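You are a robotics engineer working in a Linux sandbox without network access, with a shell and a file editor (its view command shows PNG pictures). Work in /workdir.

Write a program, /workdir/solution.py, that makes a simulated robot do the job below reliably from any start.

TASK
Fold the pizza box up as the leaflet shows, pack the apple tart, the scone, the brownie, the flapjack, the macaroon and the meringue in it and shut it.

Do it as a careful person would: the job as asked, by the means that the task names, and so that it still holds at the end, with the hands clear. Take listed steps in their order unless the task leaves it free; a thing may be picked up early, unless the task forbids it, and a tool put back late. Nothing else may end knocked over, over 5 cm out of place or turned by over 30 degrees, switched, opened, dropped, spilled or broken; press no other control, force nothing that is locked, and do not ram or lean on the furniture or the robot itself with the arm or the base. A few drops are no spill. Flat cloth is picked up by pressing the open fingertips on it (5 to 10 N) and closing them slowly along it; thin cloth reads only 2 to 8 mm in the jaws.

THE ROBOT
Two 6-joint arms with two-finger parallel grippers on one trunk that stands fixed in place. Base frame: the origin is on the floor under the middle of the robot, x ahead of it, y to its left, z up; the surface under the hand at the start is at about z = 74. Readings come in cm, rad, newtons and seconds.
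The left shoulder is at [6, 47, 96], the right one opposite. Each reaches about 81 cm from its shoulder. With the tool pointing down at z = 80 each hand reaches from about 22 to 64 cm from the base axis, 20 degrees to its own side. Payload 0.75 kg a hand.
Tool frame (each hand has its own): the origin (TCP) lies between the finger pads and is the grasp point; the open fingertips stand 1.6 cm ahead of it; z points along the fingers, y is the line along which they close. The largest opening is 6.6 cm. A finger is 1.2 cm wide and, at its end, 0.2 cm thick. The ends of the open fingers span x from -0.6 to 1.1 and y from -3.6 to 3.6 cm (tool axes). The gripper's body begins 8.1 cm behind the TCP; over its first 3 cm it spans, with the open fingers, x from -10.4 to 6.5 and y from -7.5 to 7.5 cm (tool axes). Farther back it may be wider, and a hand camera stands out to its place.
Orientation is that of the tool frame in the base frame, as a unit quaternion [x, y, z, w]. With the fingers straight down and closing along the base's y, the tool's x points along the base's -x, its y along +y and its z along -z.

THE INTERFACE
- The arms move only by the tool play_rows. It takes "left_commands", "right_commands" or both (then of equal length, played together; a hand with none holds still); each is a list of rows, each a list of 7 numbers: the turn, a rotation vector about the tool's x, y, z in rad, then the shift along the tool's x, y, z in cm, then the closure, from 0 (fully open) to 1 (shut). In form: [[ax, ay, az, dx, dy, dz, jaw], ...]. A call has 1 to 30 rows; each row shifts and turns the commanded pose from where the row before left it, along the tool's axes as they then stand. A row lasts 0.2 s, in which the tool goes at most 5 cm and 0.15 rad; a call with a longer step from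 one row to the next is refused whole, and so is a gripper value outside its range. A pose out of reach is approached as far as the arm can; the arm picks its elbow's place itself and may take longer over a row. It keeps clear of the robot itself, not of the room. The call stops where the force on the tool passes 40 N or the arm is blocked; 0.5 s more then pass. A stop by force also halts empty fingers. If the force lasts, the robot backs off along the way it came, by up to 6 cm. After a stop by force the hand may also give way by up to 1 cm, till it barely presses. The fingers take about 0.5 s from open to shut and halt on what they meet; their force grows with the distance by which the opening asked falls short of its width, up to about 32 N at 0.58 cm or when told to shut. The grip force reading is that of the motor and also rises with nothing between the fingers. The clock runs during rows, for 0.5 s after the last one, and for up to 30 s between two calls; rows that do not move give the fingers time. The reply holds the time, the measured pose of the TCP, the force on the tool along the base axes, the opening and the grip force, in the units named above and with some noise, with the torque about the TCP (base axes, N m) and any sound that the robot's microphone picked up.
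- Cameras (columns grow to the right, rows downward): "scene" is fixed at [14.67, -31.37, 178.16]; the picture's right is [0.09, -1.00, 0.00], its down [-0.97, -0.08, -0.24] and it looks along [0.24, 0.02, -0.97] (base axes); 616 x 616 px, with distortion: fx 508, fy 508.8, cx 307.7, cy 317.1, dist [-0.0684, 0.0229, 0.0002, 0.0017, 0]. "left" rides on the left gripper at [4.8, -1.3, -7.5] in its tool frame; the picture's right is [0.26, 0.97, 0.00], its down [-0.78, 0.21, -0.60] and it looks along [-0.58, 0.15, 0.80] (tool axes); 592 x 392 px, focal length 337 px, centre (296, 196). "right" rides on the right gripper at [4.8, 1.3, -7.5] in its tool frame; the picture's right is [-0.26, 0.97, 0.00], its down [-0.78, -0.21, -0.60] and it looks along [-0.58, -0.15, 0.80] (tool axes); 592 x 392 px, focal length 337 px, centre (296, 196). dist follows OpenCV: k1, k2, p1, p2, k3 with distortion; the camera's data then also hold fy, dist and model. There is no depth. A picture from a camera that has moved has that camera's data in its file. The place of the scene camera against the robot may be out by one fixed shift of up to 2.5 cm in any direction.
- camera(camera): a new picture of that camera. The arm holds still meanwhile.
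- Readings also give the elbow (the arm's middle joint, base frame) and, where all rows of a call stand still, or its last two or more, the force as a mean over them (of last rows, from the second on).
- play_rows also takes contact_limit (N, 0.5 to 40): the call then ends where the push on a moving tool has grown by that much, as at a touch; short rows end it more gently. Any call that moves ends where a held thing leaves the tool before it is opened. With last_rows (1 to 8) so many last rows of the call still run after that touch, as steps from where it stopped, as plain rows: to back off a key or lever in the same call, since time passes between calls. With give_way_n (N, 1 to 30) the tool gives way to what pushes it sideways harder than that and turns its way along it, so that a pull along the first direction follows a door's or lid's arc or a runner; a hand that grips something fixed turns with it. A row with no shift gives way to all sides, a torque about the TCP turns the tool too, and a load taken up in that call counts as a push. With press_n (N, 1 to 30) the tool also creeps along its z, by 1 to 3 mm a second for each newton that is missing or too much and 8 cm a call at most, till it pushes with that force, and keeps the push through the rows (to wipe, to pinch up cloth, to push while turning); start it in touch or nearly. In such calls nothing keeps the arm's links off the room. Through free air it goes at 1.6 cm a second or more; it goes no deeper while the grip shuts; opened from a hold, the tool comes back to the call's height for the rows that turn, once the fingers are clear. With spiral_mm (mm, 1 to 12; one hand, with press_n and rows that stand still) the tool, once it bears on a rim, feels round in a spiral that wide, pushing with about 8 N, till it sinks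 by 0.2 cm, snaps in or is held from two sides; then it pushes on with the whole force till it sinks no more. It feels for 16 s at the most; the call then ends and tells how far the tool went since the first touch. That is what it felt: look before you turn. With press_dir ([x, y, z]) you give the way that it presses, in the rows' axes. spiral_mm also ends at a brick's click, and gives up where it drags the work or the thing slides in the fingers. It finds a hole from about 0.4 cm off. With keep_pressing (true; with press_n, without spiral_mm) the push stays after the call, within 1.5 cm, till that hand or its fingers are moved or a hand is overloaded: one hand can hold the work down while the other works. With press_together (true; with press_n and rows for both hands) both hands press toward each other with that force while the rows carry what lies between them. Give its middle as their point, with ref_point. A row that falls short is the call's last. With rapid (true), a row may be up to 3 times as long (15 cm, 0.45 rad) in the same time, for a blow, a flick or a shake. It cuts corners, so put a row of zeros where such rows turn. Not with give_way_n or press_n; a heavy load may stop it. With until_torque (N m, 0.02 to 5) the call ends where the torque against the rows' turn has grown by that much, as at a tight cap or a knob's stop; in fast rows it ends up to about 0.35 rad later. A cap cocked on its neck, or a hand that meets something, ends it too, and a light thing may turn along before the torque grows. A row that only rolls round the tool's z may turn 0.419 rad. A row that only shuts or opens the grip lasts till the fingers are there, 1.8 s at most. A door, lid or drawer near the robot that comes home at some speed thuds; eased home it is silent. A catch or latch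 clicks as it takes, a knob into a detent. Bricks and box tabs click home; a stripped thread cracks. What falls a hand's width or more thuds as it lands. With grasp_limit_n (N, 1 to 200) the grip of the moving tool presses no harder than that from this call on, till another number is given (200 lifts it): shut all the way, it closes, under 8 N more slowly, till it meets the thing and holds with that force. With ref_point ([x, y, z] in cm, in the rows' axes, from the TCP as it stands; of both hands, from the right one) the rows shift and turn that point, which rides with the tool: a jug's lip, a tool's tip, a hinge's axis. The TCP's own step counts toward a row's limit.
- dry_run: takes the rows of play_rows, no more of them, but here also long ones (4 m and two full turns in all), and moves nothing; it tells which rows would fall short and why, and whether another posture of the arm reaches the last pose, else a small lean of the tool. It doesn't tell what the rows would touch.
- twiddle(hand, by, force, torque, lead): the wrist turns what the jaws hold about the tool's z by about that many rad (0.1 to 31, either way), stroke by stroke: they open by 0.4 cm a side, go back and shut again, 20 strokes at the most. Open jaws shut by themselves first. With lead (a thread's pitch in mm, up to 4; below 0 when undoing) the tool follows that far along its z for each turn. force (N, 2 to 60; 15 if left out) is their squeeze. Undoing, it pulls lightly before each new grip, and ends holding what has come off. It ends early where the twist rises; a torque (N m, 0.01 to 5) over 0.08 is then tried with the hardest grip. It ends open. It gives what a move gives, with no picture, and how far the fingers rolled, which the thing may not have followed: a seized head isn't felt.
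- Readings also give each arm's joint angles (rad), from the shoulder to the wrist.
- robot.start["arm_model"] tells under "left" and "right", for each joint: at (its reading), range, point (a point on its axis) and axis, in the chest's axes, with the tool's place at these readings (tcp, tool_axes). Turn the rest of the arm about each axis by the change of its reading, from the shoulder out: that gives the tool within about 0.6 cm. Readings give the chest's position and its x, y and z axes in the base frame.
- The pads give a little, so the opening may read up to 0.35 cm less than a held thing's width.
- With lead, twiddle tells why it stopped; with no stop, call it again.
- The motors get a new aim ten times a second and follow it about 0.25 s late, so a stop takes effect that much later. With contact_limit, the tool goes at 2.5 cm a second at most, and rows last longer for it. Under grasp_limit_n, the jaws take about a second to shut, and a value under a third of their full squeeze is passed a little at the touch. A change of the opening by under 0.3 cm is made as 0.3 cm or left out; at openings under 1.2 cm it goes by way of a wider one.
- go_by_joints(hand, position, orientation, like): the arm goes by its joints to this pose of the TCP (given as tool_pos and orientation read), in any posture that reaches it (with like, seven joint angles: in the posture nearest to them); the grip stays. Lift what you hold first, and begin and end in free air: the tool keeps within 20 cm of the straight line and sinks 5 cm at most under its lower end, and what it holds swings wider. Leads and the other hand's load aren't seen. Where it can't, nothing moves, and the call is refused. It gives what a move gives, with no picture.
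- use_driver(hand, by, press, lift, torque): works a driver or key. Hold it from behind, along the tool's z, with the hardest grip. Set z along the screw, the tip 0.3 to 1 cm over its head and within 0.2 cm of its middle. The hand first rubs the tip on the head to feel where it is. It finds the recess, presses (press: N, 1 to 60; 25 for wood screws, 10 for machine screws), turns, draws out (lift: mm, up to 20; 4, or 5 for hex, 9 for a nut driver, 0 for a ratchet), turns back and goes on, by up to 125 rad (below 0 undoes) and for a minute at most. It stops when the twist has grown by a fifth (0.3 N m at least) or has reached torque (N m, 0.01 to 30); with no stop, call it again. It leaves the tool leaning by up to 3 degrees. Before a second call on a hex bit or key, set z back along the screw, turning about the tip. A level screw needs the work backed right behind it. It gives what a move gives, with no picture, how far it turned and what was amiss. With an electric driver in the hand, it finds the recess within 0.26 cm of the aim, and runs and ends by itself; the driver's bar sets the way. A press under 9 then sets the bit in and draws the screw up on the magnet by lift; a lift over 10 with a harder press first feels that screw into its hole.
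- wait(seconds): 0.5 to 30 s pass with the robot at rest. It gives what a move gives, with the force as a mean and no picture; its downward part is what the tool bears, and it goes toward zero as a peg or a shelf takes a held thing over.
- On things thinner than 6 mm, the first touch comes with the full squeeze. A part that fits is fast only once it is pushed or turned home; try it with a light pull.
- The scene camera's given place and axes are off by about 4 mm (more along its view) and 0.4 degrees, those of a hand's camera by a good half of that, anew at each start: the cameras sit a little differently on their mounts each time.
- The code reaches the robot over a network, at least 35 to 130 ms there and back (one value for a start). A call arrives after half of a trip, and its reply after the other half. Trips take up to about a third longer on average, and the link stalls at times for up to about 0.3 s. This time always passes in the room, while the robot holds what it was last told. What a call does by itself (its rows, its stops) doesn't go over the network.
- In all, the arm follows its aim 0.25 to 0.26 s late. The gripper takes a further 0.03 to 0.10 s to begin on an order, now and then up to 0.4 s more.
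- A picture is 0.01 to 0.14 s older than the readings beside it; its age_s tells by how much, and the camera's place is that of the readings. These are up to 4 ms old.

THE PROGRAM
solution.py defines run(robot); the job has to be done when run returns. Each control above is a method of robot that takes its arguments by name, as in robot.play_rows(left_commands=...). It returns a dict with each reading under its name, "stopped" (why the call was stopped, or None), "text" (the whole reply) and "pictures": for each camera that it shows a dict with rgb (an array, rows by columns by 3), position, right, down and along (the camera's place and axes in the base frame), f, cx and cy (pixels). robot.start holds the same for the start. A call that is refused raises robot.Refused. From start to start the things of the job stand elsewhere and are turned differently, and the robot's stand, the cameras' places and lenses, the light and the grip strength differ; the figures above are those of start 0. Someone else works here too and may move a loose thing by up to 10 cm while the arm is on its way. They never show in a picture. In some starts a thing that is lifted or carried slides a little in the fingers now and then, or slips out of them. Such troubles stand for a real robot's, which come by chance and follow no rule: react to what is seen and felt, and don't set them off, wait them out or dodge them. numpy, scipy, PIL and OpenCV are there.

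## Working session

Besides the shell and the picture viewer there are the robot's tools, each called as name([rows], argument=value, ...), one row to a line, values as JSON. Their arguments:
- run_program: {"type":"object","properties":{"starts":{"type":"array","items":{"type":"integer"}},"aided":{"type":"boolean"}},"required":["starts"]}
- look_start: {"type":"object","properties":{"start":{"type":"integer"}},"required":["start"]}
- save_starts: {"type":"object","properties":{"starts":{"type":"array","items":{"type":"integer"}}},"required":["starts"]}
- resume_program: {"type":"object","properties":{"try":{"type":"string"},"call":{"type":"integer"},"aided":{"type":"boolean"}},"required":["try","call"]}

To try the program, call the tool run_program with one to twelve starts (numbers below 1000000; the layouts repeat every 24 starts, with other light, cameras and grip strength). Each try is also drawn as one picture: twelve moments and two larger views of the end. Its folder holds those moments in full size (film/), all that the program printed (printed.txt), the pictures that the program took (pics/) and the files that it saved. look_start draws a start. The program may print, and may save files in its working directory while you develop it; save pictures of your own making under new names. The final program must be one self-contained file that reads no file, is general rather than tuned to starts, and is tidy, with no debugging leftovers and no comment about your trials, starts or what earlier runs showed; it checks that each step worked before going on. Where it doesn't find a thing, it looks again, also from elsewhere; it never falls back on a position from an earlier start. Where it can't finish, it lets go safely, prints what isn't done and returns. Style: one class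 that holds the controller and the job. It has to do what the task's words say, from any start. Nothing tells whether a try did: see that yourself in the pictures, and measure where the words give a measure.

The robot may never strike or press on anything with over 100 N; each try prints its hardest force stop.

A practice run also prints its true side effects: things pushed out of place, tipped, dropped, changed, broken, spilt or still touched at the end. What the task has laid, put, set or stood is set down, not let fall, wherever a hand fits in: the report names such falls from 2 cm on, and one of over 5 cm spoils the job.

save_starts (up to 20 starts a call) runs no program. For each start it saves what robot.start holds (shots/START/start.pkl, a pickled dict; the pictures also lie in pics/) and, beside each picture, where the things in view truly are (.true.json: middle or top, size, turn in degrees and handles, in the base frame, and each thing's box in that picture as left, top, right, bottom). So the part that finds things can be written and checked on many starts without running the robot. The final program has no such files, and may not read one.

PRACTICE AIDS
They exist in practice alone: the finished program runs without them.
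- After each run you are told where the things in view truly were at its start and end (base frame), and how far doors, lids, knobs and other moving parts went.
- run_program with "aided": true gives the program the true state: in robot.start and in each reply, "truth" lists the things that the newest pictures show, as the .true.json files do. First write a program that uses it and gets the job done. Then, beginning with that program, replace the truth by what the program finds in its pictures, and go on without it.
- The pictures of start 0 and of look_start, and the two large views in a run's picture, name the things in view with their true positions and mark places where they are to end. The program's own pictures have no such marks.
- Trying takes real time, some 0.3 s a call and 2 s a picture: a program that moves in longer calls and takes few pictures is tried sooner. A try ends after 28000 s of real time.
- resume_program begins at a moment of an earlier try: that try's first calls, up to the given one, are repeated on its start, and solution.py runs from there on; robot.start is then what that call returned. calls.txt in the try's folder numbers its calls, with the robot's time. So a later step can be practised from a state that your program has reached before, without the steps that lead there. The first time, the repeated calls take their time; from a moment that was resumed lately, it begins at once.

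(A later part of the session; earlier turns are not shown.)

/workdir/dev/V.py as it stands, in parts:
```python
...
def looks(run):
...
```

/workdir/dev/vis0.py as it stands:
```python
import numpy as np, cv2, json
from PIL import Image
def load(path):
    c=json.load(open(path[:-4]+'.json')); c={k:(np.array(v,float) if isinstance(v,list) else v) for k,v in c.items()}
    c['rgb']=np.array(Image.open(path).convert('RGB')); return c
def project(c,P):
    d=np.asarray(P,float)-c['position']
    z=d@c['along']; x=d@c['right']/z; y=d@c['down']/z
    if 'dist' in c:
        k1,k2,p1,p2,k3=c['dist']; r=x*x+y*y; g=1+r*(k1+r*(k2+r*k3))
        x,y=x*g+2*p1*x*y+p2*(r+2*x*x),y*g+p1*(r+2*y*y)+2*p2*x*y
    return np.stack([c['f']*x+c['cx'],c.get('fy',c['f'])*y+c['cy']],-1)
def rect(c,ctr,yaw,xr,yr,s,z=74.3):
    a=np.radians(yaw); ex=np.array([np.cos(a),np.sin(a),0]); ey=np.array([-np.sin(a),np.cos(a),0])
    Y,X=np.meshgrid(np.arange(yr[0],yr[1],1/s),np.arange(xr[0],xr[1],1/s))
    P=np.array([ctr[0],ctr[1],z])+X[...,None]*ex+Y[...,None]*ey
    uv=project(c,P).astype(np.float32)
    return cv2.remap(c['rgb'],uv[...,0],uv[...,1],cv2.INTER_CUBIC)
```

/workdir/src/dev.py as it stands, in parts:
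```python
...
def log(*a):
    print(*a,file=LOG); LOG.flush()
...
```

View /workdir/tmp/m.png

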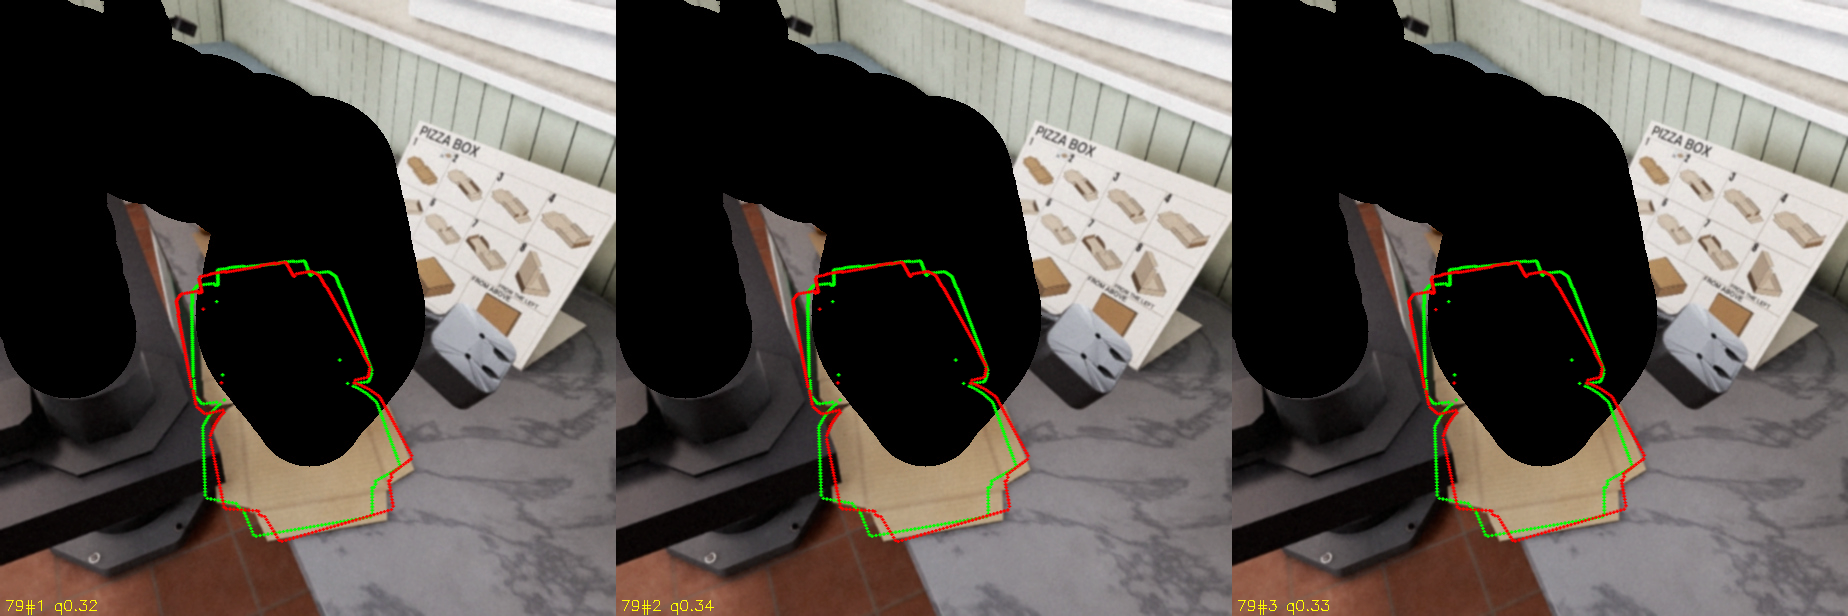

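```bash
cd /workdir; cat > tmp/c1.py <<'EOF'
exec(open('/workdir/dev/V.py').read())
out={}
for f in sorted(glob.glob('/workdir/runs/09*/looks.pkl')):
    with open(f,'rb') as h:
        r=pickle.load(h)
        if r.get('kind')=='scene': out[int(f.split('/')[-2].split('start')[1])]=(r['cam'][0],r['cam'][1][:,2],r['cam'][2],r.get('elbows'))
for f in glob.glob('/workdir/shots/*/start.pkl'):
    s=pickle.load(open(f,'rb')); p=s['pictures']['scene']; out.setdefault(int(f.split('/')[-2]),(np.array(p['position']),np.array(p['along']),p['f'],None))
for k in sorted(out): print(k,np.round(out[k][0]),np.round(out[k][1],2),round(out[k][2]))
print(out[79][3])
EOF
python3 tmp/c1.py; ls runs/094_start79 runs/094_start79/pics
```

```text
0 [ 15. -31. 178.] [ 0.24  0.02 -0.97] 508
1 [  4. -35. 217.] [ 0.27  0.01 -0.96] 737
2 [ 28. -29. 181.] [ 0.19  0.05 -0.98] 489
3 [ 23. -37. 176.] [ 0.14  0.16 -0.98] 526
4 [ 20. -31. 181.] [ 0.2   0.02 -0.98] 524
5 [ -3. -37. 211.] [ 0.34  0.03 -0.94] 769
6 [  6. -31. 211.] [ 0.29 -0.02 -0.96] 769
7 [  9. -29. 175.] [ 0.32  0.03 -0.95] 530
8 [ -6.  36. 225.] [ 0.27 -0.4  -0.87] 775
9 [ 19. -14. 204.] [ 0.16 -0.08 -0.98] 735
10 [ 12. -41. 176.] [ 0.31  0.19 -0.93] 478
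11 [ -5. -40. 203.] [ 0.41  0.12 -0.9 ] 726
12 [  8. -67. 204.] [ 0.19  0.27 -0.94] 696
13 [  0. -38. 208.] [ 0.35  0.08 -0.93] 702
14 [ 24. -45. 184.] [ 0.22  0.19 -0.96] 513
15 [ 25. -41. 179.] [ 0.14  0.07 -0.99] 574
16 [ 34. -98. 152.] [ 0.1   0.66 -0.75] 566
17 [  8. -62. 205.] [ 0.24  0.23 -0.94] 710
18 [ 12. -14. 169.] [ 0.32 -0.13 -0.94] 568
19 [ -5. -31. 203.] [ 0.39  0.03 -0.92] 709
20 [ 11. -22. 199.] [ 0.19 -0.08 -0.98] 662
21 [ 14. -31. 181.] [ 0.27  0.03 -0.96] 573
22 [ -8. -15. 229.] [ 0.31  0.09 -0.95] 538
23 [ 21. -69. 210.] [ 0.13  0.24 -0.96] 720
60 [  3. -41. 208.] [ 0.23  0.11 -0.97] 714
61 [ 12. -47. 211.] [ 0.25  0.17 -0.95] 681
62 [ 26. -16. 184.] [ 0.17 -0.07 -0.98] 565
63 [ 28. -52. 178.] [ 0.12  0.18 -0.98] 515
64 [ 13. -36. 177.] [ 0.35  0.08 -0.93] 558
65 [ 29. -36. 178.] [ 0.18  0.03 -0.98] 571
66 [ 15.  -7. 171.] [ 0.26 -0.26 -0.93] 565
67 [ 24. -37. 175.] [ 0.16  0.12 -0.98] 513
68 [ 14. -57. 178.] [ 0.18  0.26 -0.95] 494
69 [ 24. -42. 183.] [ 0.23  0.14 -0.96] 552
70 [ 28. -42. 176.] [ 0.13  0.16 -0.98] 490
71 [ 19.   0. 175.] [ 0.18 -0.27 -0.95] 534
72 [-11. -49. 205.] [ 0.34  0.16 -0.93] 671
73 [ -13. -101.  139.] [ 0.54  0.64 -0.55] 490
74 [ 26. -19. 179.] [ 0.1  -0.05 -0.99] 551
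75 [ 18. -33. 175.] [ 0.24  0.14 -0.96] 496
76 [ 21. -15. 179.] [ 0.2  -0.1  -0.97] 604
77 [ 12. -37. 179.] [ 0.31  0.06 -0.95] 570
78 [ 17. -43. 178.] [ 0.2   0.14 -0.97] 481
79 [  12. -102.  138.] [ 0.32  0.7  -0.64] 535
80 [ -6.  11. 194.] [ 0.39 -0.07 -0.92] 409
81 [  8.  -5. 209.] [ 0.24 -0.15 -0.96] 775
82 [ -1. -59. 206.] [ 0.32  0.26 -0.91] 655
83 [ 30.   1. 175.] [ 0.14 -0.19 -0.97] 591
{'left': [5.3, 47.32, 126.59], 'right': [8.22, -50.59, 126.31]}
runs/094_start79:
calls.txt
film
film.png
log.txt
looks.pkl
pics
printed.txt
solution.py

runs/094_start79/pics:
000_left.json
000_left.png
000_right.json
000_right.png
000_scene.json
000_scene.png
004_scene.json
004_scene.png
005_scene.json
005_scene.png
006_scene.json
006_scene.png
011_scene.json
011_scene.png
```

```bash
cd /workdir; f(){ awk '/mark fold_ears_front/{p=1} /mark lock_front/{p=0} p' runs/094_start$1/log.txt; }; f 73 | grep -n -E 'LOOK|^--|SCENE|mark' | cut -c1-130 | head -40; f 73 | awk '/-- roll_in/{n++} n==1' | head -30 | sed -E 's/ (Rs|Ls|Rbe|Lbe)=[0-9-]+//g' | cut -c1-190
```

```text
1:== mark fold_ears_front at call 348, t=555.1
2:349 SCENE39 a0 q 0.95 n 362 err [-0.12 -0.01] 0.2 Fw=0 Lid=0 
3:352 LOOK40 q 0.86 err [-0.04  0.01] -0.4  
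4:-- prise inner wall 0.0 t=558
27:384 SCENE41 a0 q 0.94 n 303 err [-0.18 -0.08] 0.2 Fw=0 Lid=0 
28:387 LOOK42 q 0.86 err [-0.03 -0.03] -0.3 Iw=16/7 
29:-- prise inner wall 16.3 t=603
45:410 SCENE43 a0 q 0.94 n 307 err [-0.17 -0.04] 0.2 Fw=0 Lid=0 
46:413 LOOK44 q 0.82 err [-0.05 -0.  ] -0.3 Iw=30/17 
47:-- prise inner wall 29.9 t=638
58:433 SCENE45 a0 q 0.94 n 309 err [-0.18 -0.06] 0.2 Fw=0 Lid=0 
59:436 LOOK46 q 0.84 err [-0.01  0.  ] -0.3 Iw=44/27 
60:-- crease_wall_top 18 t=667
70:453 SCENE47 a0 q 0.93 n 302 err [-0.19 -0.06] 0.1 Fw=0 Lid=0 
71:456 LOOK48 q 0.76 err [-0.  0.] -0.4 Iw=28/27 
72:-- fold_over wall top 75.7 152 t=696
78:471 SCENE49 a0 q 0.93 n 302 err [-0.15 -0.05] 0.3 Fw=0 Lid=0 
79:474 LOOK50 q 0.77 err [-0.04  0.04] -0.1 Iw=41/27 
80:-- prise front wall 0.0 t=724
103:505 SCENE51 a0 q 0.94 n 285 err [-0.18 -0.07] 0.3 Fw=0 Lid=0 
104:508 LOOK52 q 0.80 err [-0.06 -0.01] -0.3 Fw=26/20 Iw=32/27 WRONG 
105:-- prise front wall 26.2 t=767
121:530 SCENE53 a0 q 0.94 n 285 err [-0.21 -0.08] 0.3 Fw=26 Lid=0 
122:533 LOOK54 q 0.85 err [-0.07 -0.01] -0.2 Fw=45/44 Iw=36/27 
123:== mark crease_front at call 534, t=803.5
124:-- fold_over front wall 45.0 97 t=804
128:546 SCENE55 a0 q 0.93 n 285 err [-0.2  -0.07] 0.2 Fw=50 Lid=0 
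129:549 LOOK56 q 0.79 err [-0.06  0.03] -0.3 Fw=51/49 Iw=31/27 
130:-- roll_in t=824
163:588 SCENE57 a1 q 0.85 n 336 err [-0.08 -0.15] -0.2 Fw=50 Lid=0 
164:589 SCENE58 a0 q 0.93 n 277 err [-0.1  -0.13] -0.2 Fw=50 Lid=0 
165:592 LOOK59 q 0.62 err [0.09 0.11] -0.1 Fw=55/52 
166:-- fold_over front wall 55.2 97 t=884
170:604 SCENE60 a0 q 0.84 n 264 err [-0.13 -0.12] 0.2 Fw=50 Lid=0 
171:607 LOOK61 q 0.71 err [ 0.08 -0.04] -0.1 Fw=53/52 Iw=59/53 
172:-- roll_in t=904
196:636 SCENE62 a1 q 0.90 n 357 err [-0.1  -0.21] 0.2 Fw=50 Lid=0 
197:637 SCENE63 a0 q 0.93 n 274 err [-0.11 -0.2 ] 0.2 Fw=50 Lid=0 
198:640 LOOK64 q 0.63 err [0.11 0.1 ] -0.1 Fw=55/52 
199:642 SCENE65 a1 q 0.93 n 366 err [-0.09 -0.19] 0.2 Fw=55 Lid=0 
-- roll_in t=824
552 on: op 4.79/0 F[1 1 2] M[-0. 0.1 -0.1] [6.3 -1.3 7.3][6.3 -5.6 5.2] box 40.8,-46.8,181.5 Fw=49 Wt=60 Lfe=86 Iw=27 Rfe=85
553 lever 1.3 6.1: op 4.79/0 F[5 3 -1] M[-0.1 0.1 -0. ] [6.3 0.8 6.5][6.2 -3.5 4.3] box 40.8,-46.9,181.7 Fw=58 Wt=71 Lfe=86 Iw=29 Rfe=86
554 lever 2.6 5.75: op 4.20/1 F[3 2 -1] M[-0. 0.1 -0. ] [6.2 1.3 6.1][6.1 -2.5 4.2] box 40.8,-47.5,182.3 Fw=61 Wt=73 Lfe=87 Iw=31 Rfe=87
555 lever 3.8 5.3: op 4.20/1 F[4 2 -1] M[-0.1 0.1 -0. ] [6.2 2.1 5.6][6.1 -1.7 3.8] box 40.8,-47.9,182.3 Fw=67 Wt=77 Lfe=89 Iw=32 Rfe=88
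556 lever 4.8 4.7: op 3.95/2 F[5 2 2] M[-0.1 0.1 0. ] [6.2 2.7 5. ][6.2 -1. 3.6] box 40.8,-48.2,182.3 Fw=77 Wt=78 Lfe=98 Iw=34 Rfe=96
557 lever 5.2 4.2: op 3.95/1 F[3 3 3] M[-0.1 0.1 0. ] [6.2 3.1 4.6][6.1 -0.7 3.4] box 40.8,-48.3,182.5 Fw=81 Wt=79 Lfe=100 Iw=35 Rfe=89
558 lever 5.5 3.7: op 3.78/5 F[2 3 9] M[-0.3 0.2 -0. ] [6.2 3. 4.5][6.1 -0.6 3.4] box 40.8,-48.3,182.5 Fw=82 Wt=75 Lfe=99 Iw=42 Rfe=89
559 relieve: op 3.67/2 F[0 0 -2] M[0. -0.1 0. ] [6.2 2.6 4.7][6.1 -0.9 3.7] box 40.9,-48.5,182.5 Fw=78 Wt=77 Lfe=90 Iw=40 Rfe=89
560 lever 5.5 3.7: op 3.74/8 F[-1 3 11] M[0. 0.1 -0.1] [6.3 2.9 4.3][6.2 -0.7 3.3] box 40.9,-48.5,182.5 Fw=80 Wt=69 Lfe=89 Iw=54 Rfe=89
561 relieve: op 3.60/4 F[-1 -1 -2] M[-0.1 -0.1 0.1] [6.3 2.6 4.5][6.2 -0.9 3.6] box 40.9,-48.5,182.4 Fw=79 Wt=73 Lfe=89 Iw=47 Rfe=89
  [562] STOP row 1: the held thing left the tool; the commanded pose is now the mea
563 lever 5.5 3.7: op 3.60/3 F[0 4 7] M[-0. 0. -0.] [6.3 2.7 4.4][6.2 -0.7 3.4] box 40.9,-48.7,182.4 Fw=80 Wt=73 Lfe=89 Iw=48 Rfe=89
564 lever 5.7 2.9: op 3.33/2 F[1 2 6] M[-0.1 0.1 0. ] [6.3 2.9 3.7][6.3 -0.4 3. ] box 41.0,-49.0,182.3 Fw=85 Wt=79 Lfe=90 Iw=51 Rfe=89
  [565] STOP row 2: the held thing left the tool; the commanded pose is now the mea
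566 lever 5.6 2.1: op 2.80/2 F[2 2 4] M[-0.1 0.1 0. ] [6.3 2.6 2.8][6.3 -0.2 2.5] box 41.0,-49.2,182.6 Fw=88 Wt=97 Lfe=90 Iw=46 Rfe=90
567 lever 4.9 2.0: op 2.10/4 F[4 0 -2] M[-0.1 0.1 0.1] [6.3 1.8 2.7][6.2 -0.3 2.8] box 41.1,-49.6,182.6 Fw=89 Wt=98 Lfe=90 Iw=58 Rfe=90
568 lever 4.3 2.0: op 2.03/11 F[4 0 -1] M[-0.4 0. 0. ] [6.3 1.7 2.6][6.2 -0.3 2.9] box 41.1,-49.5,182.4 Fw=89 Wt=97 Lfe=90 Iw=62 Rfe=90
569 pinch: op 1.99/25 F[2 -1 0] M[-0.5 -0.3 0.1] [6.3 1.7 2.7][6.2 -0.3 2.9] box 41.1,-49.5,182.4 Fw=89 Wt=95 Lfe=90 Iw=64 Rfe=90
570 rocked: op 1.71/25 F[-1 0 0] M[-0.2 -0. 0. ] [6.3 1.5 2.9][6.2 -0.2 2.9] box 41.0,-49.5,182.7 Fw=89 Wt=94 Lfe=90 Iw=66 Rfe=90
572 pinch: op 1.85/23 F[5 0 1] M[-0.5 -0. 0. ] [6.3 1.6 2.9][6.2 -0.2 3.1] box 41.1,-49.4,182.3 Fw=90 Wt=90 Lfe=90 Iw=71 Rfe=90
573 rocked: op 1.54/24 F[-2 1 2] M[-0.2 -0. -0. ] [6.3 1.3 3.1][6.2 -0.2 3.1] box 41.2,-49.5,182.4 Fw=89 Wt=89 Lfe=90 Iw=73 Rfe=90
575 pinch: op 1.68/22 F[5 1 4] M[-0.4 0.1 0. ] [6.2 1.4 3.2][6.2 -0.2 3.4] box 41.4,-49.6,182.1 Fw=90 Wt=84 Lfe=90 Iw=79 Rfe=90
576 rocked: op 1.33/27 F[-1 1 2] M[-0.2 0.2 -0.1] [6.3 1.2 3.4][6.2 -0.2 3.4] box 41.4,-49.6,181.9 Fw=89 Wt=80 Lfe=90 Iw=87 Rfe=90
578 bear 10: op 1.78/8 F[0 0 3] M[-0.3 -0. -0.1] [6.2 1.2 3.2][6.2 -0.5 3.7] box 41.7,-49.7,181.2 Fw=89 Wt=80 Lfe=90 Iw=87 Rfe=90
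579 bear 18: op 1.78/9 F[5 1 12] M[-0.2 0.2 -0.1] [6.3 1.2 3.2][6.2 -0.5 3.7] box 41.7,-49.7,181.2 Fw=89 Wt=80 Lfe=90 Iw=87 Rfe=90
580 bear 25: op 1.85/10 F[1 0 15] M[-0.1 0.3 -0.1] [6.3 1.3 3. ][6.3 -0.5 3.5] box 41.7,-49.7,181.2 Fw=89 Wt=80 Lfe=90 Iw=87 Rfe=90
581 bear 30: op 2.06/8 F[3 1 14] M[-0.2 0.2 -0. ] [6.4 1.4 2.4][6.4 -0.5 2.9] box 41.7,-49.7,181.2 Fw=90 Wt=79 Lfe=90 Iw=88 Rfe=90
582 bear 30: op 2.17/9 F[3 1 14] M[-0.2 0.2 -0. ] [6.5 1.6 1.9][6.5 -0.5 2.5] box 41.7,-49.7,181.2 Fw=90 Wt=76 Lfe=90 Iw=90 Rfe=90
583 bear 30: op 2.13/7 F[2 0 13] M[-0.2 0.2 -0. ] [6.7 1.7 1.5][6.6 -0.4 1.9] box 41.7,-49.7,181.2 Fw=90 Wt=76 Lfe=90 Iw=90 Rfe=90
```

```bash
cd /workdir; cat > dev/roll.py <<'EOF'
import sys,glob,re
for run in sys.argv[1:]:
  for f in sorted(glob.glob(f'/workdir/runs/{run}*/log.txt')):
    L=open(f).read().split('\n'); A={}; k=0
    for i,l in enumerate(L):
        if l.startswith('-- roll_in'):
            k+=1; seg=[]
            for m in L[i+1:]:
                if m.startswith('-- ') or 'SCENE' in m: break
                seg.append(m)
            B=dict(A); box=[re.search(r'box ([-\d.]+),([-\d.]+),([-\d.]+)',m) for m in seg]; box=[b.groups() for b in box if b]
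            tr=[]; C=dict(A)
            for m in seg:
                C.update(re.findall(r'(\w+)=(-?\d+)',m))
                if ' lever ' in m or ' on:' in m: tr.append(f"{C.get('Fw')}/{C.get('Wt')}/{C.get('Iw')}:"+re.search(r'F\[.* (-?\d+)\] M',m).group(1))
            ok=any('click' in m for m in seg) or int(C.get('Fw',0))>80
            if k<=3: print(f.split('/')[-2],k,'OK ' if ok else 'BAD',f"Fw{B.get('Fw')} Wt{B.get('Wt')} Iw{B.get('Iw')} ears {B.get('Rfe')},{B.get('Lfe')} sides {B.get('Rs')},{B.get('Ls')}",','.join(box[0]) if box else '','|',' '.join(tr[:9]))
        elif 'LOOK' not in l and 'SCENE' not in l: A.update(re.findall(r'(\w+)=(-?\d+)',l))
EOF
python3 dev/roll.py 094
```

```text
094_start72 1 OK  Fw50 Wt34 Iw55 ears 86,84 sides 87,86 41.5,-47.0,177.5 | 50/34/55:2 62/40/62:-2 65/42/65:-2 66/44/69:-2 74/44/71:1 78/46/73:1 82/49/79:1 87/53/83:0 87/58/89:2
094_start73 1 BAD Fw49 Wt60 Iw27 ears 85,86 sides 88,88 40.8,-46.8,181.5 | 49/60/27:2 58/71/29:-1 61/73/31:-1 67/77/32:-1 77/78/34:2 81/79/35:3 82/75/42:9 80/69/54:11 80/73/48:7
094_start73 2 BAD Fw52 Wt57 Iw53 ears 88,88 sides 91,91 41.7,-49.7,181.1 | 52/57/53:1 54/63/53:-2 58/64/54:-2 58/64/55:1 60/57/63:6 62/50/71:13 62/59/60:21 62/60/60:20 62/61/58:20
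094_start73 3 BAD Fw52 Wt57 Iw52 ears 86,89 sides 88,92 42.0,-44.0,180.0 | 52/57/52:1 52/61/52:-1 58/62/53:-1 63/63/54:-1 64/63/55:4 66/59/60:9 62/60/59:17 61/61/58:16 60/62/58:16
094_start74 1 OK  Fw51 Wt47 Iw36 ears 87,86 sides 87,86 38.2,-47.7,184.2 | 51/47/36:1 62/59/41:1 68/62/44:-2 71/64/46:0 78/64/50:2 80/71/52:0 83/68/61:4 86/77/61:4 88/84/64:3
094_start75 1 OK  Fw52 Wt47 Iw38 ears 85,86 sides 87,87 42.4,-46.8,177.6 | 52/47/38:1 60/56/43:-2 64/58/46:-2 66/61/48:-1 74/63/50:0 80/64/51:1 82/69/55:0 86/76/57:1 87/80/66:3
094_start76 1 OK  Fw50 Wt49 Iw38 ears 85,85 sides 87,87 38.9,-47.5,181.1 | 50/50/39:2 62/60/44:-1 67/62/46:-2 69/63/48:0 76/64/52:2 80/66/57:0 82/68/59:1 86/74/63:1 88/81/67:4
094_start77 1 OK  Fw48 Wt42 Iw46 ears 86,86 sides 82,82 31.0,-49.9,195.6 | 42/44/47:2 56/50/53:0 58/52/55:2 70/53/56:0 78/53/58:5 83/52/61:12 73/47/75:19 73/45/78:23 72/47/75:20
094_start78 1 OK  Fw51 Wt42 Iw47 ears 86,84 sides 83,83 40.9,-45.9,180.1 | 51/45/47:3 60/55/50:-1 68/56/51:-1 75/56/52:0 82/56/53:4 86/56/56:7 88/48/65:16 81/60/68:5 85/67/72:-1
094_start80 1 OK  Fw49 Wt33 Iw59 ears 85,87 sides 87,88 40.3,-46.9,177.0 | 48/35/59:2 59/40/65:-1 64/42/68:-2 66/43/72:-1 70/44/77:2 74/44/78:6 77/36/89:8 83/47/88:4 86/52/93:2
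094_start81 1 BAD Fw48 Wt42 Iw55 ears 86,90 sides 83,83 40.6,-47.4,182.3 | 48/42/55:2 53/53/56:-2 51/55/58:-2 52/56/58:5 53/57/60:12 52/59/60:18 51/58/61:17 51/58/61:15 51/60/61:23
094_start81 2 BAD Fw51 Wt48 Iw55 ears 86,90 sides 88,90 42.2,-44.5,179.8 | 51/48/55:1 55/53/56:-1 55/54/58:-2 57/57/60:0 65/58/61:1 65/56/63:8 65/55/65:16 63/56/64:19 61/58/62:16
094_start81 3 BAD Fw52 Wt49 Iw55 ears 88,90 sides 91,91 42.2,-48.4,182.6 | 52/49/55:1 57/54/57:-2 60/56/58:-2 61/57/60:-2 62/58/62:1 62/56/64:12 63/55/65:21 62/56/64:20 62/56/64:19
094_start82 1 BAD Fw54 Wt25 Iw49 ears 84,87 sides 78,82 37.8,-49.4,177.3 | 54/32/76:3 64/32/76:3 76/32/76:0 80/32/76:1 86/32/77:2 87/31/78:9 85/36/85:4 86/38/90:-1 90/41/96:2
094_start82 2 OK  Fw55 Wt38 Iw70 ears 86,87 sides 87,88 42.2,-44.4,180.0 | 55/38/70:2 59/39/73:-1 62/40/76:-1 64/40/77:0 71/40/78:0 75/42/81:0 78/34/92:4 83/43/92:4 87/49/99:-1
094_start83 1 OK  Fw52 Wt46 Iw36 ears 86,85 sides 87,85 38.4,-46.7,182.3 | 52/46/36:1 63/56/44:0 65/59/47:-2 68/60/48:1 77/60/52:2 80/63/55:2 83/69/56:0 87/75/60:2 88/81/67:2
```

```bash
cd /workdir; f(){ awk '/mark fold_ears_front/{p=1} /mark lock_front/{p=0} p' runs/094_start$1/log.txt | awk -v k=$2 '/-- roll_in/{n++} /SCENE/{if(n==k)exit} n==k' | grep -v STOP | head -$3 | sed -E 's/ (Rs|Ls|Rbe|Lbe)=[0-9-]+//g; s/ M\[[^]]*\]//' | cut -c1-170; }; f 73 2 12; f 81 1 8; f 81 4 26; f 82 1 30; f 83 1 22
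```

```text
-- roll_in t=904
612 on: op 4.79/0 F[0 0 1] [6.4 0.2 6. ][6.4 -4.1 3.9] box 41.7,-49.7,181.1 Fw=52 Wt=57 Lfe=88 Iw=53 Rfe=88
613 lever 1.3 6.1: op 4.51/0 F[4 2 -2] [6.4 1.1 5.7][6.4 -2.9 3.7] box 41.7,-49.8,181.1 Fw=54 Wt=63 Lfe=88 Iw=53 Rfe=88
614 lever 2.6 5.75: op 4.20/0 F[4 2 -2] [6.4 1.3 5.5][6.4 -2.5 3.6] box 41.7,-50.9,181.7 Fw=58 Wt=64 Lfe=89 Iw=54 Rfe=88
615 lever 3.8 5.3: op 4.23/1 F[2 3 1] [6.4 1.4 5.3][6.3 -2.4 3.5] box 41.7,-51.9,182.0 Fw=58 Wt=64 Lfe=89 Iw=55 Rfe=88
616 lever 4.8 4.7: op 4.03/3 F[2 4 6] [6.3 1.4 5.2][6.2 -2.3 3.7] box 41.8,-52.6,182.1 Fw=60 Wt=57 Lfe=91 Iw=63 Rfe=94
617 lever 5.2 4.2: op 3.92/8 F[2 6 13] [6.3 1.4 5.2][6.2 -2.2 3.8] box 41.8,-52.6,182.1 Fw=62 Wt=50 Lfe=93 Iw=71 Rfe=96
618 relieve: op 3.74/1 F[0 0 -2] [6.3 1.2 5.3][6.2 -2.4 4. ] box 41.8,-52.8,182.0 Fw=62 Wt=58 Lfe=89 Iw=62 Rfe=90
619 lever 5.2 4.2: op 3.74/1 F[1 5 21] [6.3 1.2 5.2][6.3 -2.3 3.9] box 41.8,-52.8,181.7 Fw=62 Wt=59 Lfe=90 Iw=60 Rfe=90
620 relieve: op 3.74/1 F[-1 -1 -3] [6.3 1.2 5.3][6.3 -2.4 4.1] box 41.8,-52.8,181.7 Fw=62 Wt=59 Lfe=89 Iw=60 Rfe=89
621 lever 5.2 4.2: op 3.74/1 F[2 5 20] [6.3 1.2 5.1][6.2 -2.3 3.9] box 41.8,-52.8,181.7 Fw=62 Wt=60 Lfe=89 Iw=60 Rfe=89
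622 relieve: op 3.74/1 F[-1 0 -2] [6.2 1.2 5.4][6.2 -2.4 4.1] box 41.9,-52.8,181.8 Fw=62 Wt=60 Lfe=89 Iw=59 Rfe=89
-- roll_in t=877
583 on: op 4.80/0 F[1 1 2] [6.5 -1. 6.6][6.5 -5.3 4.4] box 40.6,-47.4,182.3 Rfe=86 Fw=48 Wt=42 Iw=55 Lfe=90
584 lever 1.3 6.1: op 4.80/0 F[3 3 -2] [6.4 0.7 6.3][6.4 -3.6 4.1] box 40.6,-48.0,182.9 Rfe=86 Fw=53 Wt=53 Iw=56 Lfe=90
585 lever 2.6 5.75: op 4.21/0 F[4 2 -2] [6.4 0.4 6. ][6.3 -3.4 4.1] box 40.8,-49.4,183.5 Rfe=86 Fw=51 Wt=55 Iw=58 Lfe=89
586 lever 3.8 5.3: op 4.21/1 F[3 6 5] [6.4 0.6 5.9][6.3 -3.3 4.1] box 40.9,-50.1,183.6 Rfe=88 Fw=52 Wt=56 Iw=58 Lfe=90
587 lever 4.8 4.7: op 3.98/2 F[2 7 12] [6.4 0.6 5.5][6.3 -3.2 4.1] box 40.9,-50.5,183.7 Rfe=90 Fw=53 Wt=57 Iw=60 Lfe=92
588 relieve: op 3.92/1 F[0 0 -3] [6.4 0.4 5.7][6.4 -3.2 4.3] box 40.9,-50.6,183.6 Rfe=87 Fw=53 Wt=57 Iw=60 Lfe=90
589 lever 4.8 4.7: op 3.90/0 F[1 7 18] [6.4 0.4 5.4][6.3 -3.2 4. ] box 40.9,-50.8,183.7 Rfe=86 Fw=52 Wt=59 Iw=60 Lfe=89
-- roll_in t=1123
766 on: op 4.75/0 F[2 1 1] [6.4 -0.2 6.5][6.4 -4.5 4.4] box 42.1,-44.4,179.8 Rfe=86 Fw=52 Wt=50 Iw=55 Lfe=90
767 lever 1.3 6.1: op 4.75/0 F[4 3 -2] [6.4 1.2 6.1][6.4 -3. 3.9] box 42.0,-44.4,180.1 Rfe=86 Fw=58 Wt=54 Iw=56 Lfe=90
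768 lever 2.6 5.75: op 4.46/0 F[4 2 -2] [6.4 1.4 5.8][6.3 -2.6 3.8] box 42.1,-45.5,180.5 Rfe=86 Fw=58 Wt=55 Iw=58 Lfe=90
769 lever 3.8 5.3: op 4.18/1 F[4 2 0] [6.4 1.5 5.5][6.3 -2.3 3.7] box 42.1,-46.5,180.8 Rfe=88 Fw=62 Wt=56 Iw=60 Lfe=89
770 lever 4.8 4.7: op 3.90/0 F[4 3 0] [6.4 2.1 5.1][6.3 -1.5 3.6] box 42.1,-46.9,180.9 Rfe=95 Fw=70 Wt=57 Iw=61 Lfe=89
771 lever 5.2 4.2: op 3.87/0 F[3 2 4] [6.4 2.3 4.9][6.3 -1.4 3.6] box 42.1,-46.9,180.9 Rfe=98 Fw=72 Wt=58 Iw=62 Lfe=89
772 lever 5.5 3.7: op 3.74/5 F[3 3 9] [6.4 2.4 4.7][6.3 -1.2 3.7] box 42.1,-46.9,180.9 Rfe=99 Fw=75 Wt=50 Iw=71 Lfe=89
773 relieve: op 3.71/4 F[0 0 -2] [6.3 2.4 5.1][6.2 -1.1 4. ] box 42.1,-46.8,181.2 z74.3 t1 Rfe=99 Fw=75 Wt=50 Iw=71 Lfe=89
774 lever 5.5 3.7: op 3.66/2 F[3 4 15] [6.4 2.3 4.7][6.4 -1.2 3.7] box 42.3,-46.9,180.6 Rfe=99 Fw=75 Wt=50 Iw=71 Lfe=89
775 relieve: op 3.66/2 F[0 -1 -2] [6.4 2.4 5.1][6.4 -1.1 4.1] box 42.3,-46.9,180.6 z74.3 t1 Rfe=99 Fw=75 Wt=51 Iw=70 Lfe=89
776 lever 5.5 3.7: op 3.63/2 F[4 4 16] [6.4 2.3 4.7][6.3 -1.1 3.7] box 42.4,-47.0,180.5 Rfe=99 Fw=76 Wt=52 Iw=70 Lfe=89
777 relieve: op 3.65/2 F[-1 0 -2] [6.4 2.4 5. ][6.3 -1.1 4. ] box 42.4,-47.0,180.5 z74.3 t1 Rfe=98 Fw=75 Wt=52 Iw=69 Lfe=89
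778 lever 5.5 3.7: op 3.60/1 F[6 4 15] [6.4 2.3 4.7][6.3 -1.2 3.7] box 42.4,-47.1,180.5 Rfe=97 Fw=75 Wt=53 Iw=69 Lfe=89
779 relieve: op 3.63/2 F[-1 0 -2] [6.4 2.3 5. ][6.4 -1.2 4. ] box 42.4,-47.1,180.6 z74.3 t1 Rfe=92 Fw=74 Wt=53 Iw=69 Lfe=89
780 lever 5.7 2.9: op 3.39/3 F[3 1 4] [6.5 2.7 3.7][6.4 -0.6 3. ] box 42.4,-47.2,180.3 Rfe=92 Fw=83 Wt=47 Iw=86 Lfe=92
781 lever 5.6 2.1: op 2.91/2 F[4 1 1] [6.6 2.6 2.4][6.6 -0.3 2.1] box 42.4,-47.3,180.8 Rfe=90 Fw=87 Wt=66 Iw=82 Lfe=90
782 lever 4.9 2.0: op 2.11/1 F[4 1 -2] [6.6 1.8 2.3][6.6 -0.3 2.4] box 42.4,-47.4,180.8 Rfe=90 Fw=88 Wt=72 Iw=89 Lfe=90
783 lever 4.3 2.0: op 1.79/2 F[3 -1 -2] [6.6 1.4 2.3][6.6 -0.4 2.6] box 42.4,-47.3,180.6 z74.3 t1 Rfe=90 Fw=89 Wt=75 Iw=93 Lfe=90
784 pinch: op 0.94/23 F[3 1 0] [6.6 0.7 2.4][6.6 -0.3 2.6] box 42.4,-47.5,181.0 z74.2 t1 Rfe=90 Fw=90 Wt=70 Iw=110 Lfe=90
785 rocked: op 0.83/23 F[-2 0 0] [6.6 0.7 2.6][6.6 -0.1 2.6] box 42.2,-47.6,180.5 z74.3 t0 Rfe=90 Fw=90 Wt=64 Iw=115 Lfe=90
786 bear 10: op 0.94/10 F[2 1 0] [6.6 0.7 2.4][6.6 -0.2 2.5] box 42.4,-47.5,180.5 z74.2 t1 Rfe=90 Fw=90 Wt=72 Iw=108 Lfe=90
787 bear 18: op 0.98/10 F[1 1 4] [6.6 0.7 2.2][6.6 -0.3 2.3] box 42.3,-47.6,180.6 Rfe=90 Fw=90 Wt=73 Iw=108 Lfe=90
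  [788] !! heard: click, click
788 bear 25: op 0.99/9 F[3 1 15] [6.6 0.7 2. ][6.6 -0.3 2.1] box 42.3,-47.6,180.6 Rfe=90 Fw=90 Wt=79 Iw=101 Lfe=90
789 open: op 6.59/0 F[-3 0 0] [6.9 3.6 1.2][6.8 -2.9 2. ] box 42.3,-47.6,180.6 Rfe=90 Fw=90 Wt=79 Iw=100 Lfe=90
-- roll_in t=931
587 on: op 4.79/0 F[0 0 3] [6.2 0.2 6.3][6.2 -4.1 4.2] box 37.8,-49.4,177.3 Fw=54 Wt=32 Iw=76 Lfe=87 Rfe=84
588 lever 1.3 6.1: op 4.56/1 F[2 0 3] [6.2 1.3 6. ][6.2 -2.8 4. ] box 37.8,-49.4,177.3 Fw=64 Wt=32 Iw=76 Lfe=90 Rfe=99
589 lever 2.6 5.75: op 4.25/0 F[3 3 0] [6.2 2.4 5.7][6.2 -1.4 3.8] box 37.8,-49.4,177.3 Fw=76 Wt=32 Iw=76 Lfe=104 Rfe=114
590 lever 3.8 5.3: op 4.05/2 F[4 3 1] [6.3 2.8 5.5][6.3 -0.8 3.8] box 37.8,-50.1,177.5 Fw=80 Wt=32 Iw=76 Lfe=88 Rfe=117
591 lever 4.8 4.7: op 4.05/2 F[3 3 2] [6.3 3.3 5.1][6.2 -0.4 3.6] box 37.9,-50.5,178.0 Fw=86 Wt=32 Iw=77 Lfe=89 Rfe=126
592 lever 5.2 4.2: op 3.98/8 F[3 4 9] [6.3 3.4 5. ][6.2 -0.4 3.7] box 37.9,-50.5,178.0 Fw=87 Wt=31 Iw=78 Lfe=89 Rfe=127
593 relieve: op 3.77/1 F[2 2 -1] [6.3 2.9 5.3][6.2 -0.7 4.1] box 37.9,-50.9,178.1 Fw=84 Wt=32 Iw=78 Lfe=89 Rfe=98
594 lever 5.2 4.2: op 3.77/1 F[0 2 4] [6.3 3.1 4.5][6.3 -0.5 3.3] box 37.9,-51.2,178.2 Fw=85 Wt=36 Iw=85 Lfe=89 Rfe=90
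595 lever 5.5 3.7: op 3.50/2 F[1 0 -1] [6.3 3. 4. ][6.3 -0.4 3. ] box 37.9,-51.7,178.4 Fw=86 Wt=38 Iw=90 Lfe=89 Rfe=90
596 lever 5.7 2.9: op 3.23/1 F[2 3 2] [6.3 3. 3.3][6.2 -0.2 2.6] box 37.9,-51.7,178.4 Fw=90 Wt=41 Iw=96 Lfe=91 Rfe=90
597 lever 5.6 2.1: op 2.86/2 F[3 2 3] [6.3 2.6 2.5][6.2 -0.3 2.2] box 37.9,-52.0,178.6 Fw=89 Wt=44 Iw=104 Lfe=90 Rfe=90
599 lever 4.9 2.0: op 2.07/3 F[2 1 -3] [6.3 1.8 2.3][6.2 -0.3 2.3] box 37.8,-52.2,178.9 Fw=89 Wt=48 Iw=112 Lfe=90 Rfe=90
601 lever 4.3 2.0: op 1.73/2 F[2 0 -1] [6.3 1.4 2.3][6.3 -0.4 2.5] box 37.9,-52.1,179.0 Fw=90 Wt=48 Iw=119 Lfe=90 Rfe=90
602 pinch: op 1.05/18 F[1 0 0] [6.2 0.8 2.4][6.2 -0.3 2.5] box 37.8,-52.3,179.2 Fw=91 Wt=54 Iw=124 Lfe=90 Rfe=90
603 rocked: op 0.78/32 F[-2 0 0] [6.2 0.7 2.4][6.2 -0.1 2.4] box 37.4,-52.4,178.1 Fw=91 Wt=58 Iw=122 Lfe=90 Rfe=90
604 bear 10: op 0.95/10 F[1 0 1] [6.3 0.7 2.2][6.2 -0.3 2.3] box 37.5,-52.4,178.0 Fw=90 Wt=60 Iw=120 Lfe=90 Rfe=90
605 bear 18: op 0.95/10 F[2 0 10] [6.2 0.7 2.2][6.2 -0.3 2.3] box 37.5,-52.4,178.2 Fw=90 Wt=60 Iw=120 Lfe=90 Rfe=90
606 bear 25: op 0.99/9 F[1 1 13] [6.2 0.7 1.9][6.2 -0.3 2. ] box 37.5,-52.4,178.2 Fw=90 Wt=60 Iw=119 Lfe=90 Rfe=90
607 bear 30: op 0.99/9 F[2 2 12] [6.3 0.7 1.5][6.3 -0.3 1.6] box 37.5,-52.4,178.2 Fw=90 Wt=60 Iw=119 Lfe=90 Rfe=90
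608 bear 30: op 0.99/9 F[-2 0 20] [6.3 0.7 1.3][6.3 -0.3 1.4] box 37.5,-52.4,178.2 Fw=90 Wt=61 Iw=119 Lfe=90 Rfe=90
609 bear 30: op 0.92/8 F[-2 0 26] [6.3 0.7 1.2][6.3 -0.2 1.2] box 37.5,-52.4,178.2 Fw=90 Wt=67 Iw=113 Lfe=90 Rfe=90
610 bear 30: op 0.99/10 F[2 0 24] [6.3 0.7 1.1][6.3 -0.3 1.2] box 37.5,-52.4,178.2 Fw=90 Wt=68 Iw=112 Lfe=90 Rfe=90
611 open: op 6.60/0 F[-1 -1 12] [6.2 3.6 0.7][6.3 -3. 1.5] box 37.5,-52.4,178.2 Fw=87 Wt=69 Iw=74 Lfe=89 Rfe=90
612 off: op 6.56/0 F[0 0 -3] [6.3 3.9 6.6][6.3 -2.7 7.3] box 37.4,-52.3,177.6 Fw=55 Wt=38 Iw=71 Lfe=87 Rfe=89
-- roll_in t=837
552 on: op 4.77/0 F[1 0 1] [6.6 -0.8 7.5][6.6 -5. 5.3] box 38.4,-46.7,182.3 Rfe=86 Fw=52 Wt=46 Iw=36
553 lever 1.3 6.1: op 4.77/0 F[0 1 0] [6.6 1.3 6.4][6.6 -2.9 4.2] box 38.4,-46.8,182.4 Rfe=87 Fw=63 Wt=56 Iw=44
554 lever 2.6 5.75: op 4.23/1 F[2 2 -2] [6.6 1.8 6. ][6.5 -2. 4.1] box 38.4,-47.6,182.8 Rfe=87 Fw=65 Wt=59 Iw=47
555 lever 3.8 5.3: op 4.23/1 F[4 3 1] [6.5 2.2 5.7][6.5 -1.6 3.9] box 38.5,-48.3,183.4 Rfe=87 Fw=68 Wt=60 Iw=48
556 lever 4.8 4.7: op 4.02/2 F[3 4 2] [6.5 2.8 5.2][6.5 -0.9 3.7] box 38.5,-48.6,183.3 Rfe=88 Fw=77 Wt=60 Iw=52
557 lever 5.2 4.2: op 3.75/2 F[2 3 2] [6.5 2.9 4.7][6.5 -0.6 3.5] box 38.5,-48.7,183.4 Rfe=89 Fw=80 Wt=63 Iw=55
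558 lever 5.5 3.7: op 3.51/1 F[4 2 0] [6.5 2.9 4.1][6.4 -0.5 3.1] box 38.5,-49.1,183.7 Rfe=89 Fw=83 Wt=69 Iw=56
559 lever 5.7 2.9: op 3.24/1 F[2 2 2] [6.5 2.9 3.4][6.4 -0.2 2.8] box 38.6,-49.2,183.7 Rfe=89 Fw=87 Wt=75 Iw=60
560 lever 5.6 2.1: op 2.70/2 F[2 1 2] [6.5 2.6 2.7][6.4 -0.1 2.4] box 38.6,-49.4,183.7 Rfe=89 Fw=88 Wt=81 Iw=67
561 lever 4.9 2.0: op 2.10/2 F[2 -1 -3] [6.5 1.9 2.3][6.4 -0.2 2.4] box 38.6,-49.7,184.0 Rfe=90 Fw=88 Wt=84 Iw=76
562 lever 4.3 2.0: op 1.98/5 F[4 0 0] [6.5 1.7 2.4][6.4 -0.2 2.6] box 38.6,-49.5,183.9 Rfe=90 Fw=89 Wt=86 Iw=79
563 pinch: op 1.44/18 F[2 1 0] [6.4 1.3 2.4][6.3 -0.1 2.6] box 38.6,-49.5,184.2 Rfe=90 Fw=90 Wt=71 Iw=100
564 rocked: op 0.84/24 F[0 0 0] [6.4 0.8 2.5][6.4 -0. 2.5] box 38.2,-49.9,182.8 Rfe=90 Fw=90 Wt=69 Iw=111
565 bear 10: op 0.99/8 F[1 0 1] [6.5 0.9 2.4][6.4 -0.1 2.5] box 38.4,-49.9,182.0 Rfe=90 Fw=90 Wt=76 Iw=105
566 bear 18: op 0.99/8 F[1 0 7] [6.4 0.8 2.4][6.4 -0.1 2.5] box 38.4,-50.0,182.1 Rfe=90 Fw=90 Wt=76 Iw=104
567 bear 25: op 0.99/8 F[2 2 10] [6.4 0.9 2. ][6.4 -0.1 2.1] box 38.4,-50.0,182.3 Rfe=90 Fw=90 Wt=78 Iw=102
568 bear 30: op 0.99/8 F[2 1 11] [6.6 0.9 1.4][6.6 -0.1 1.5] box 38.3,-50.0,182.3 Rfe=90 Fw=90 Wt=78 Iw=102
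569 bear 30: op 0.99/8 F[2 2 10] [6.6 0.9 1. ][6.6 -0.1 1.1] box 38.3,-50.0,182.3 Rfe=90 Fw=90 Wt=79 Iw=101
  [570] !! heard: click, click
570 bear 30: op 0.93/7 F[-5 -1 23] [6.6 0.9 0.9][6.6 -0.1 0.9] box 38.3,-50.0,182.3 Rfe=90 Fw=90 Wt=82 Iw=98
571 open: op 6.60/0 F[2 -1 12] [6.6 3.8 0.7][6.6 -2.8 1.1] box 38.3,-50.0,182.3 Rfe=90 Fw=89 Wt=85 Iw=94
```

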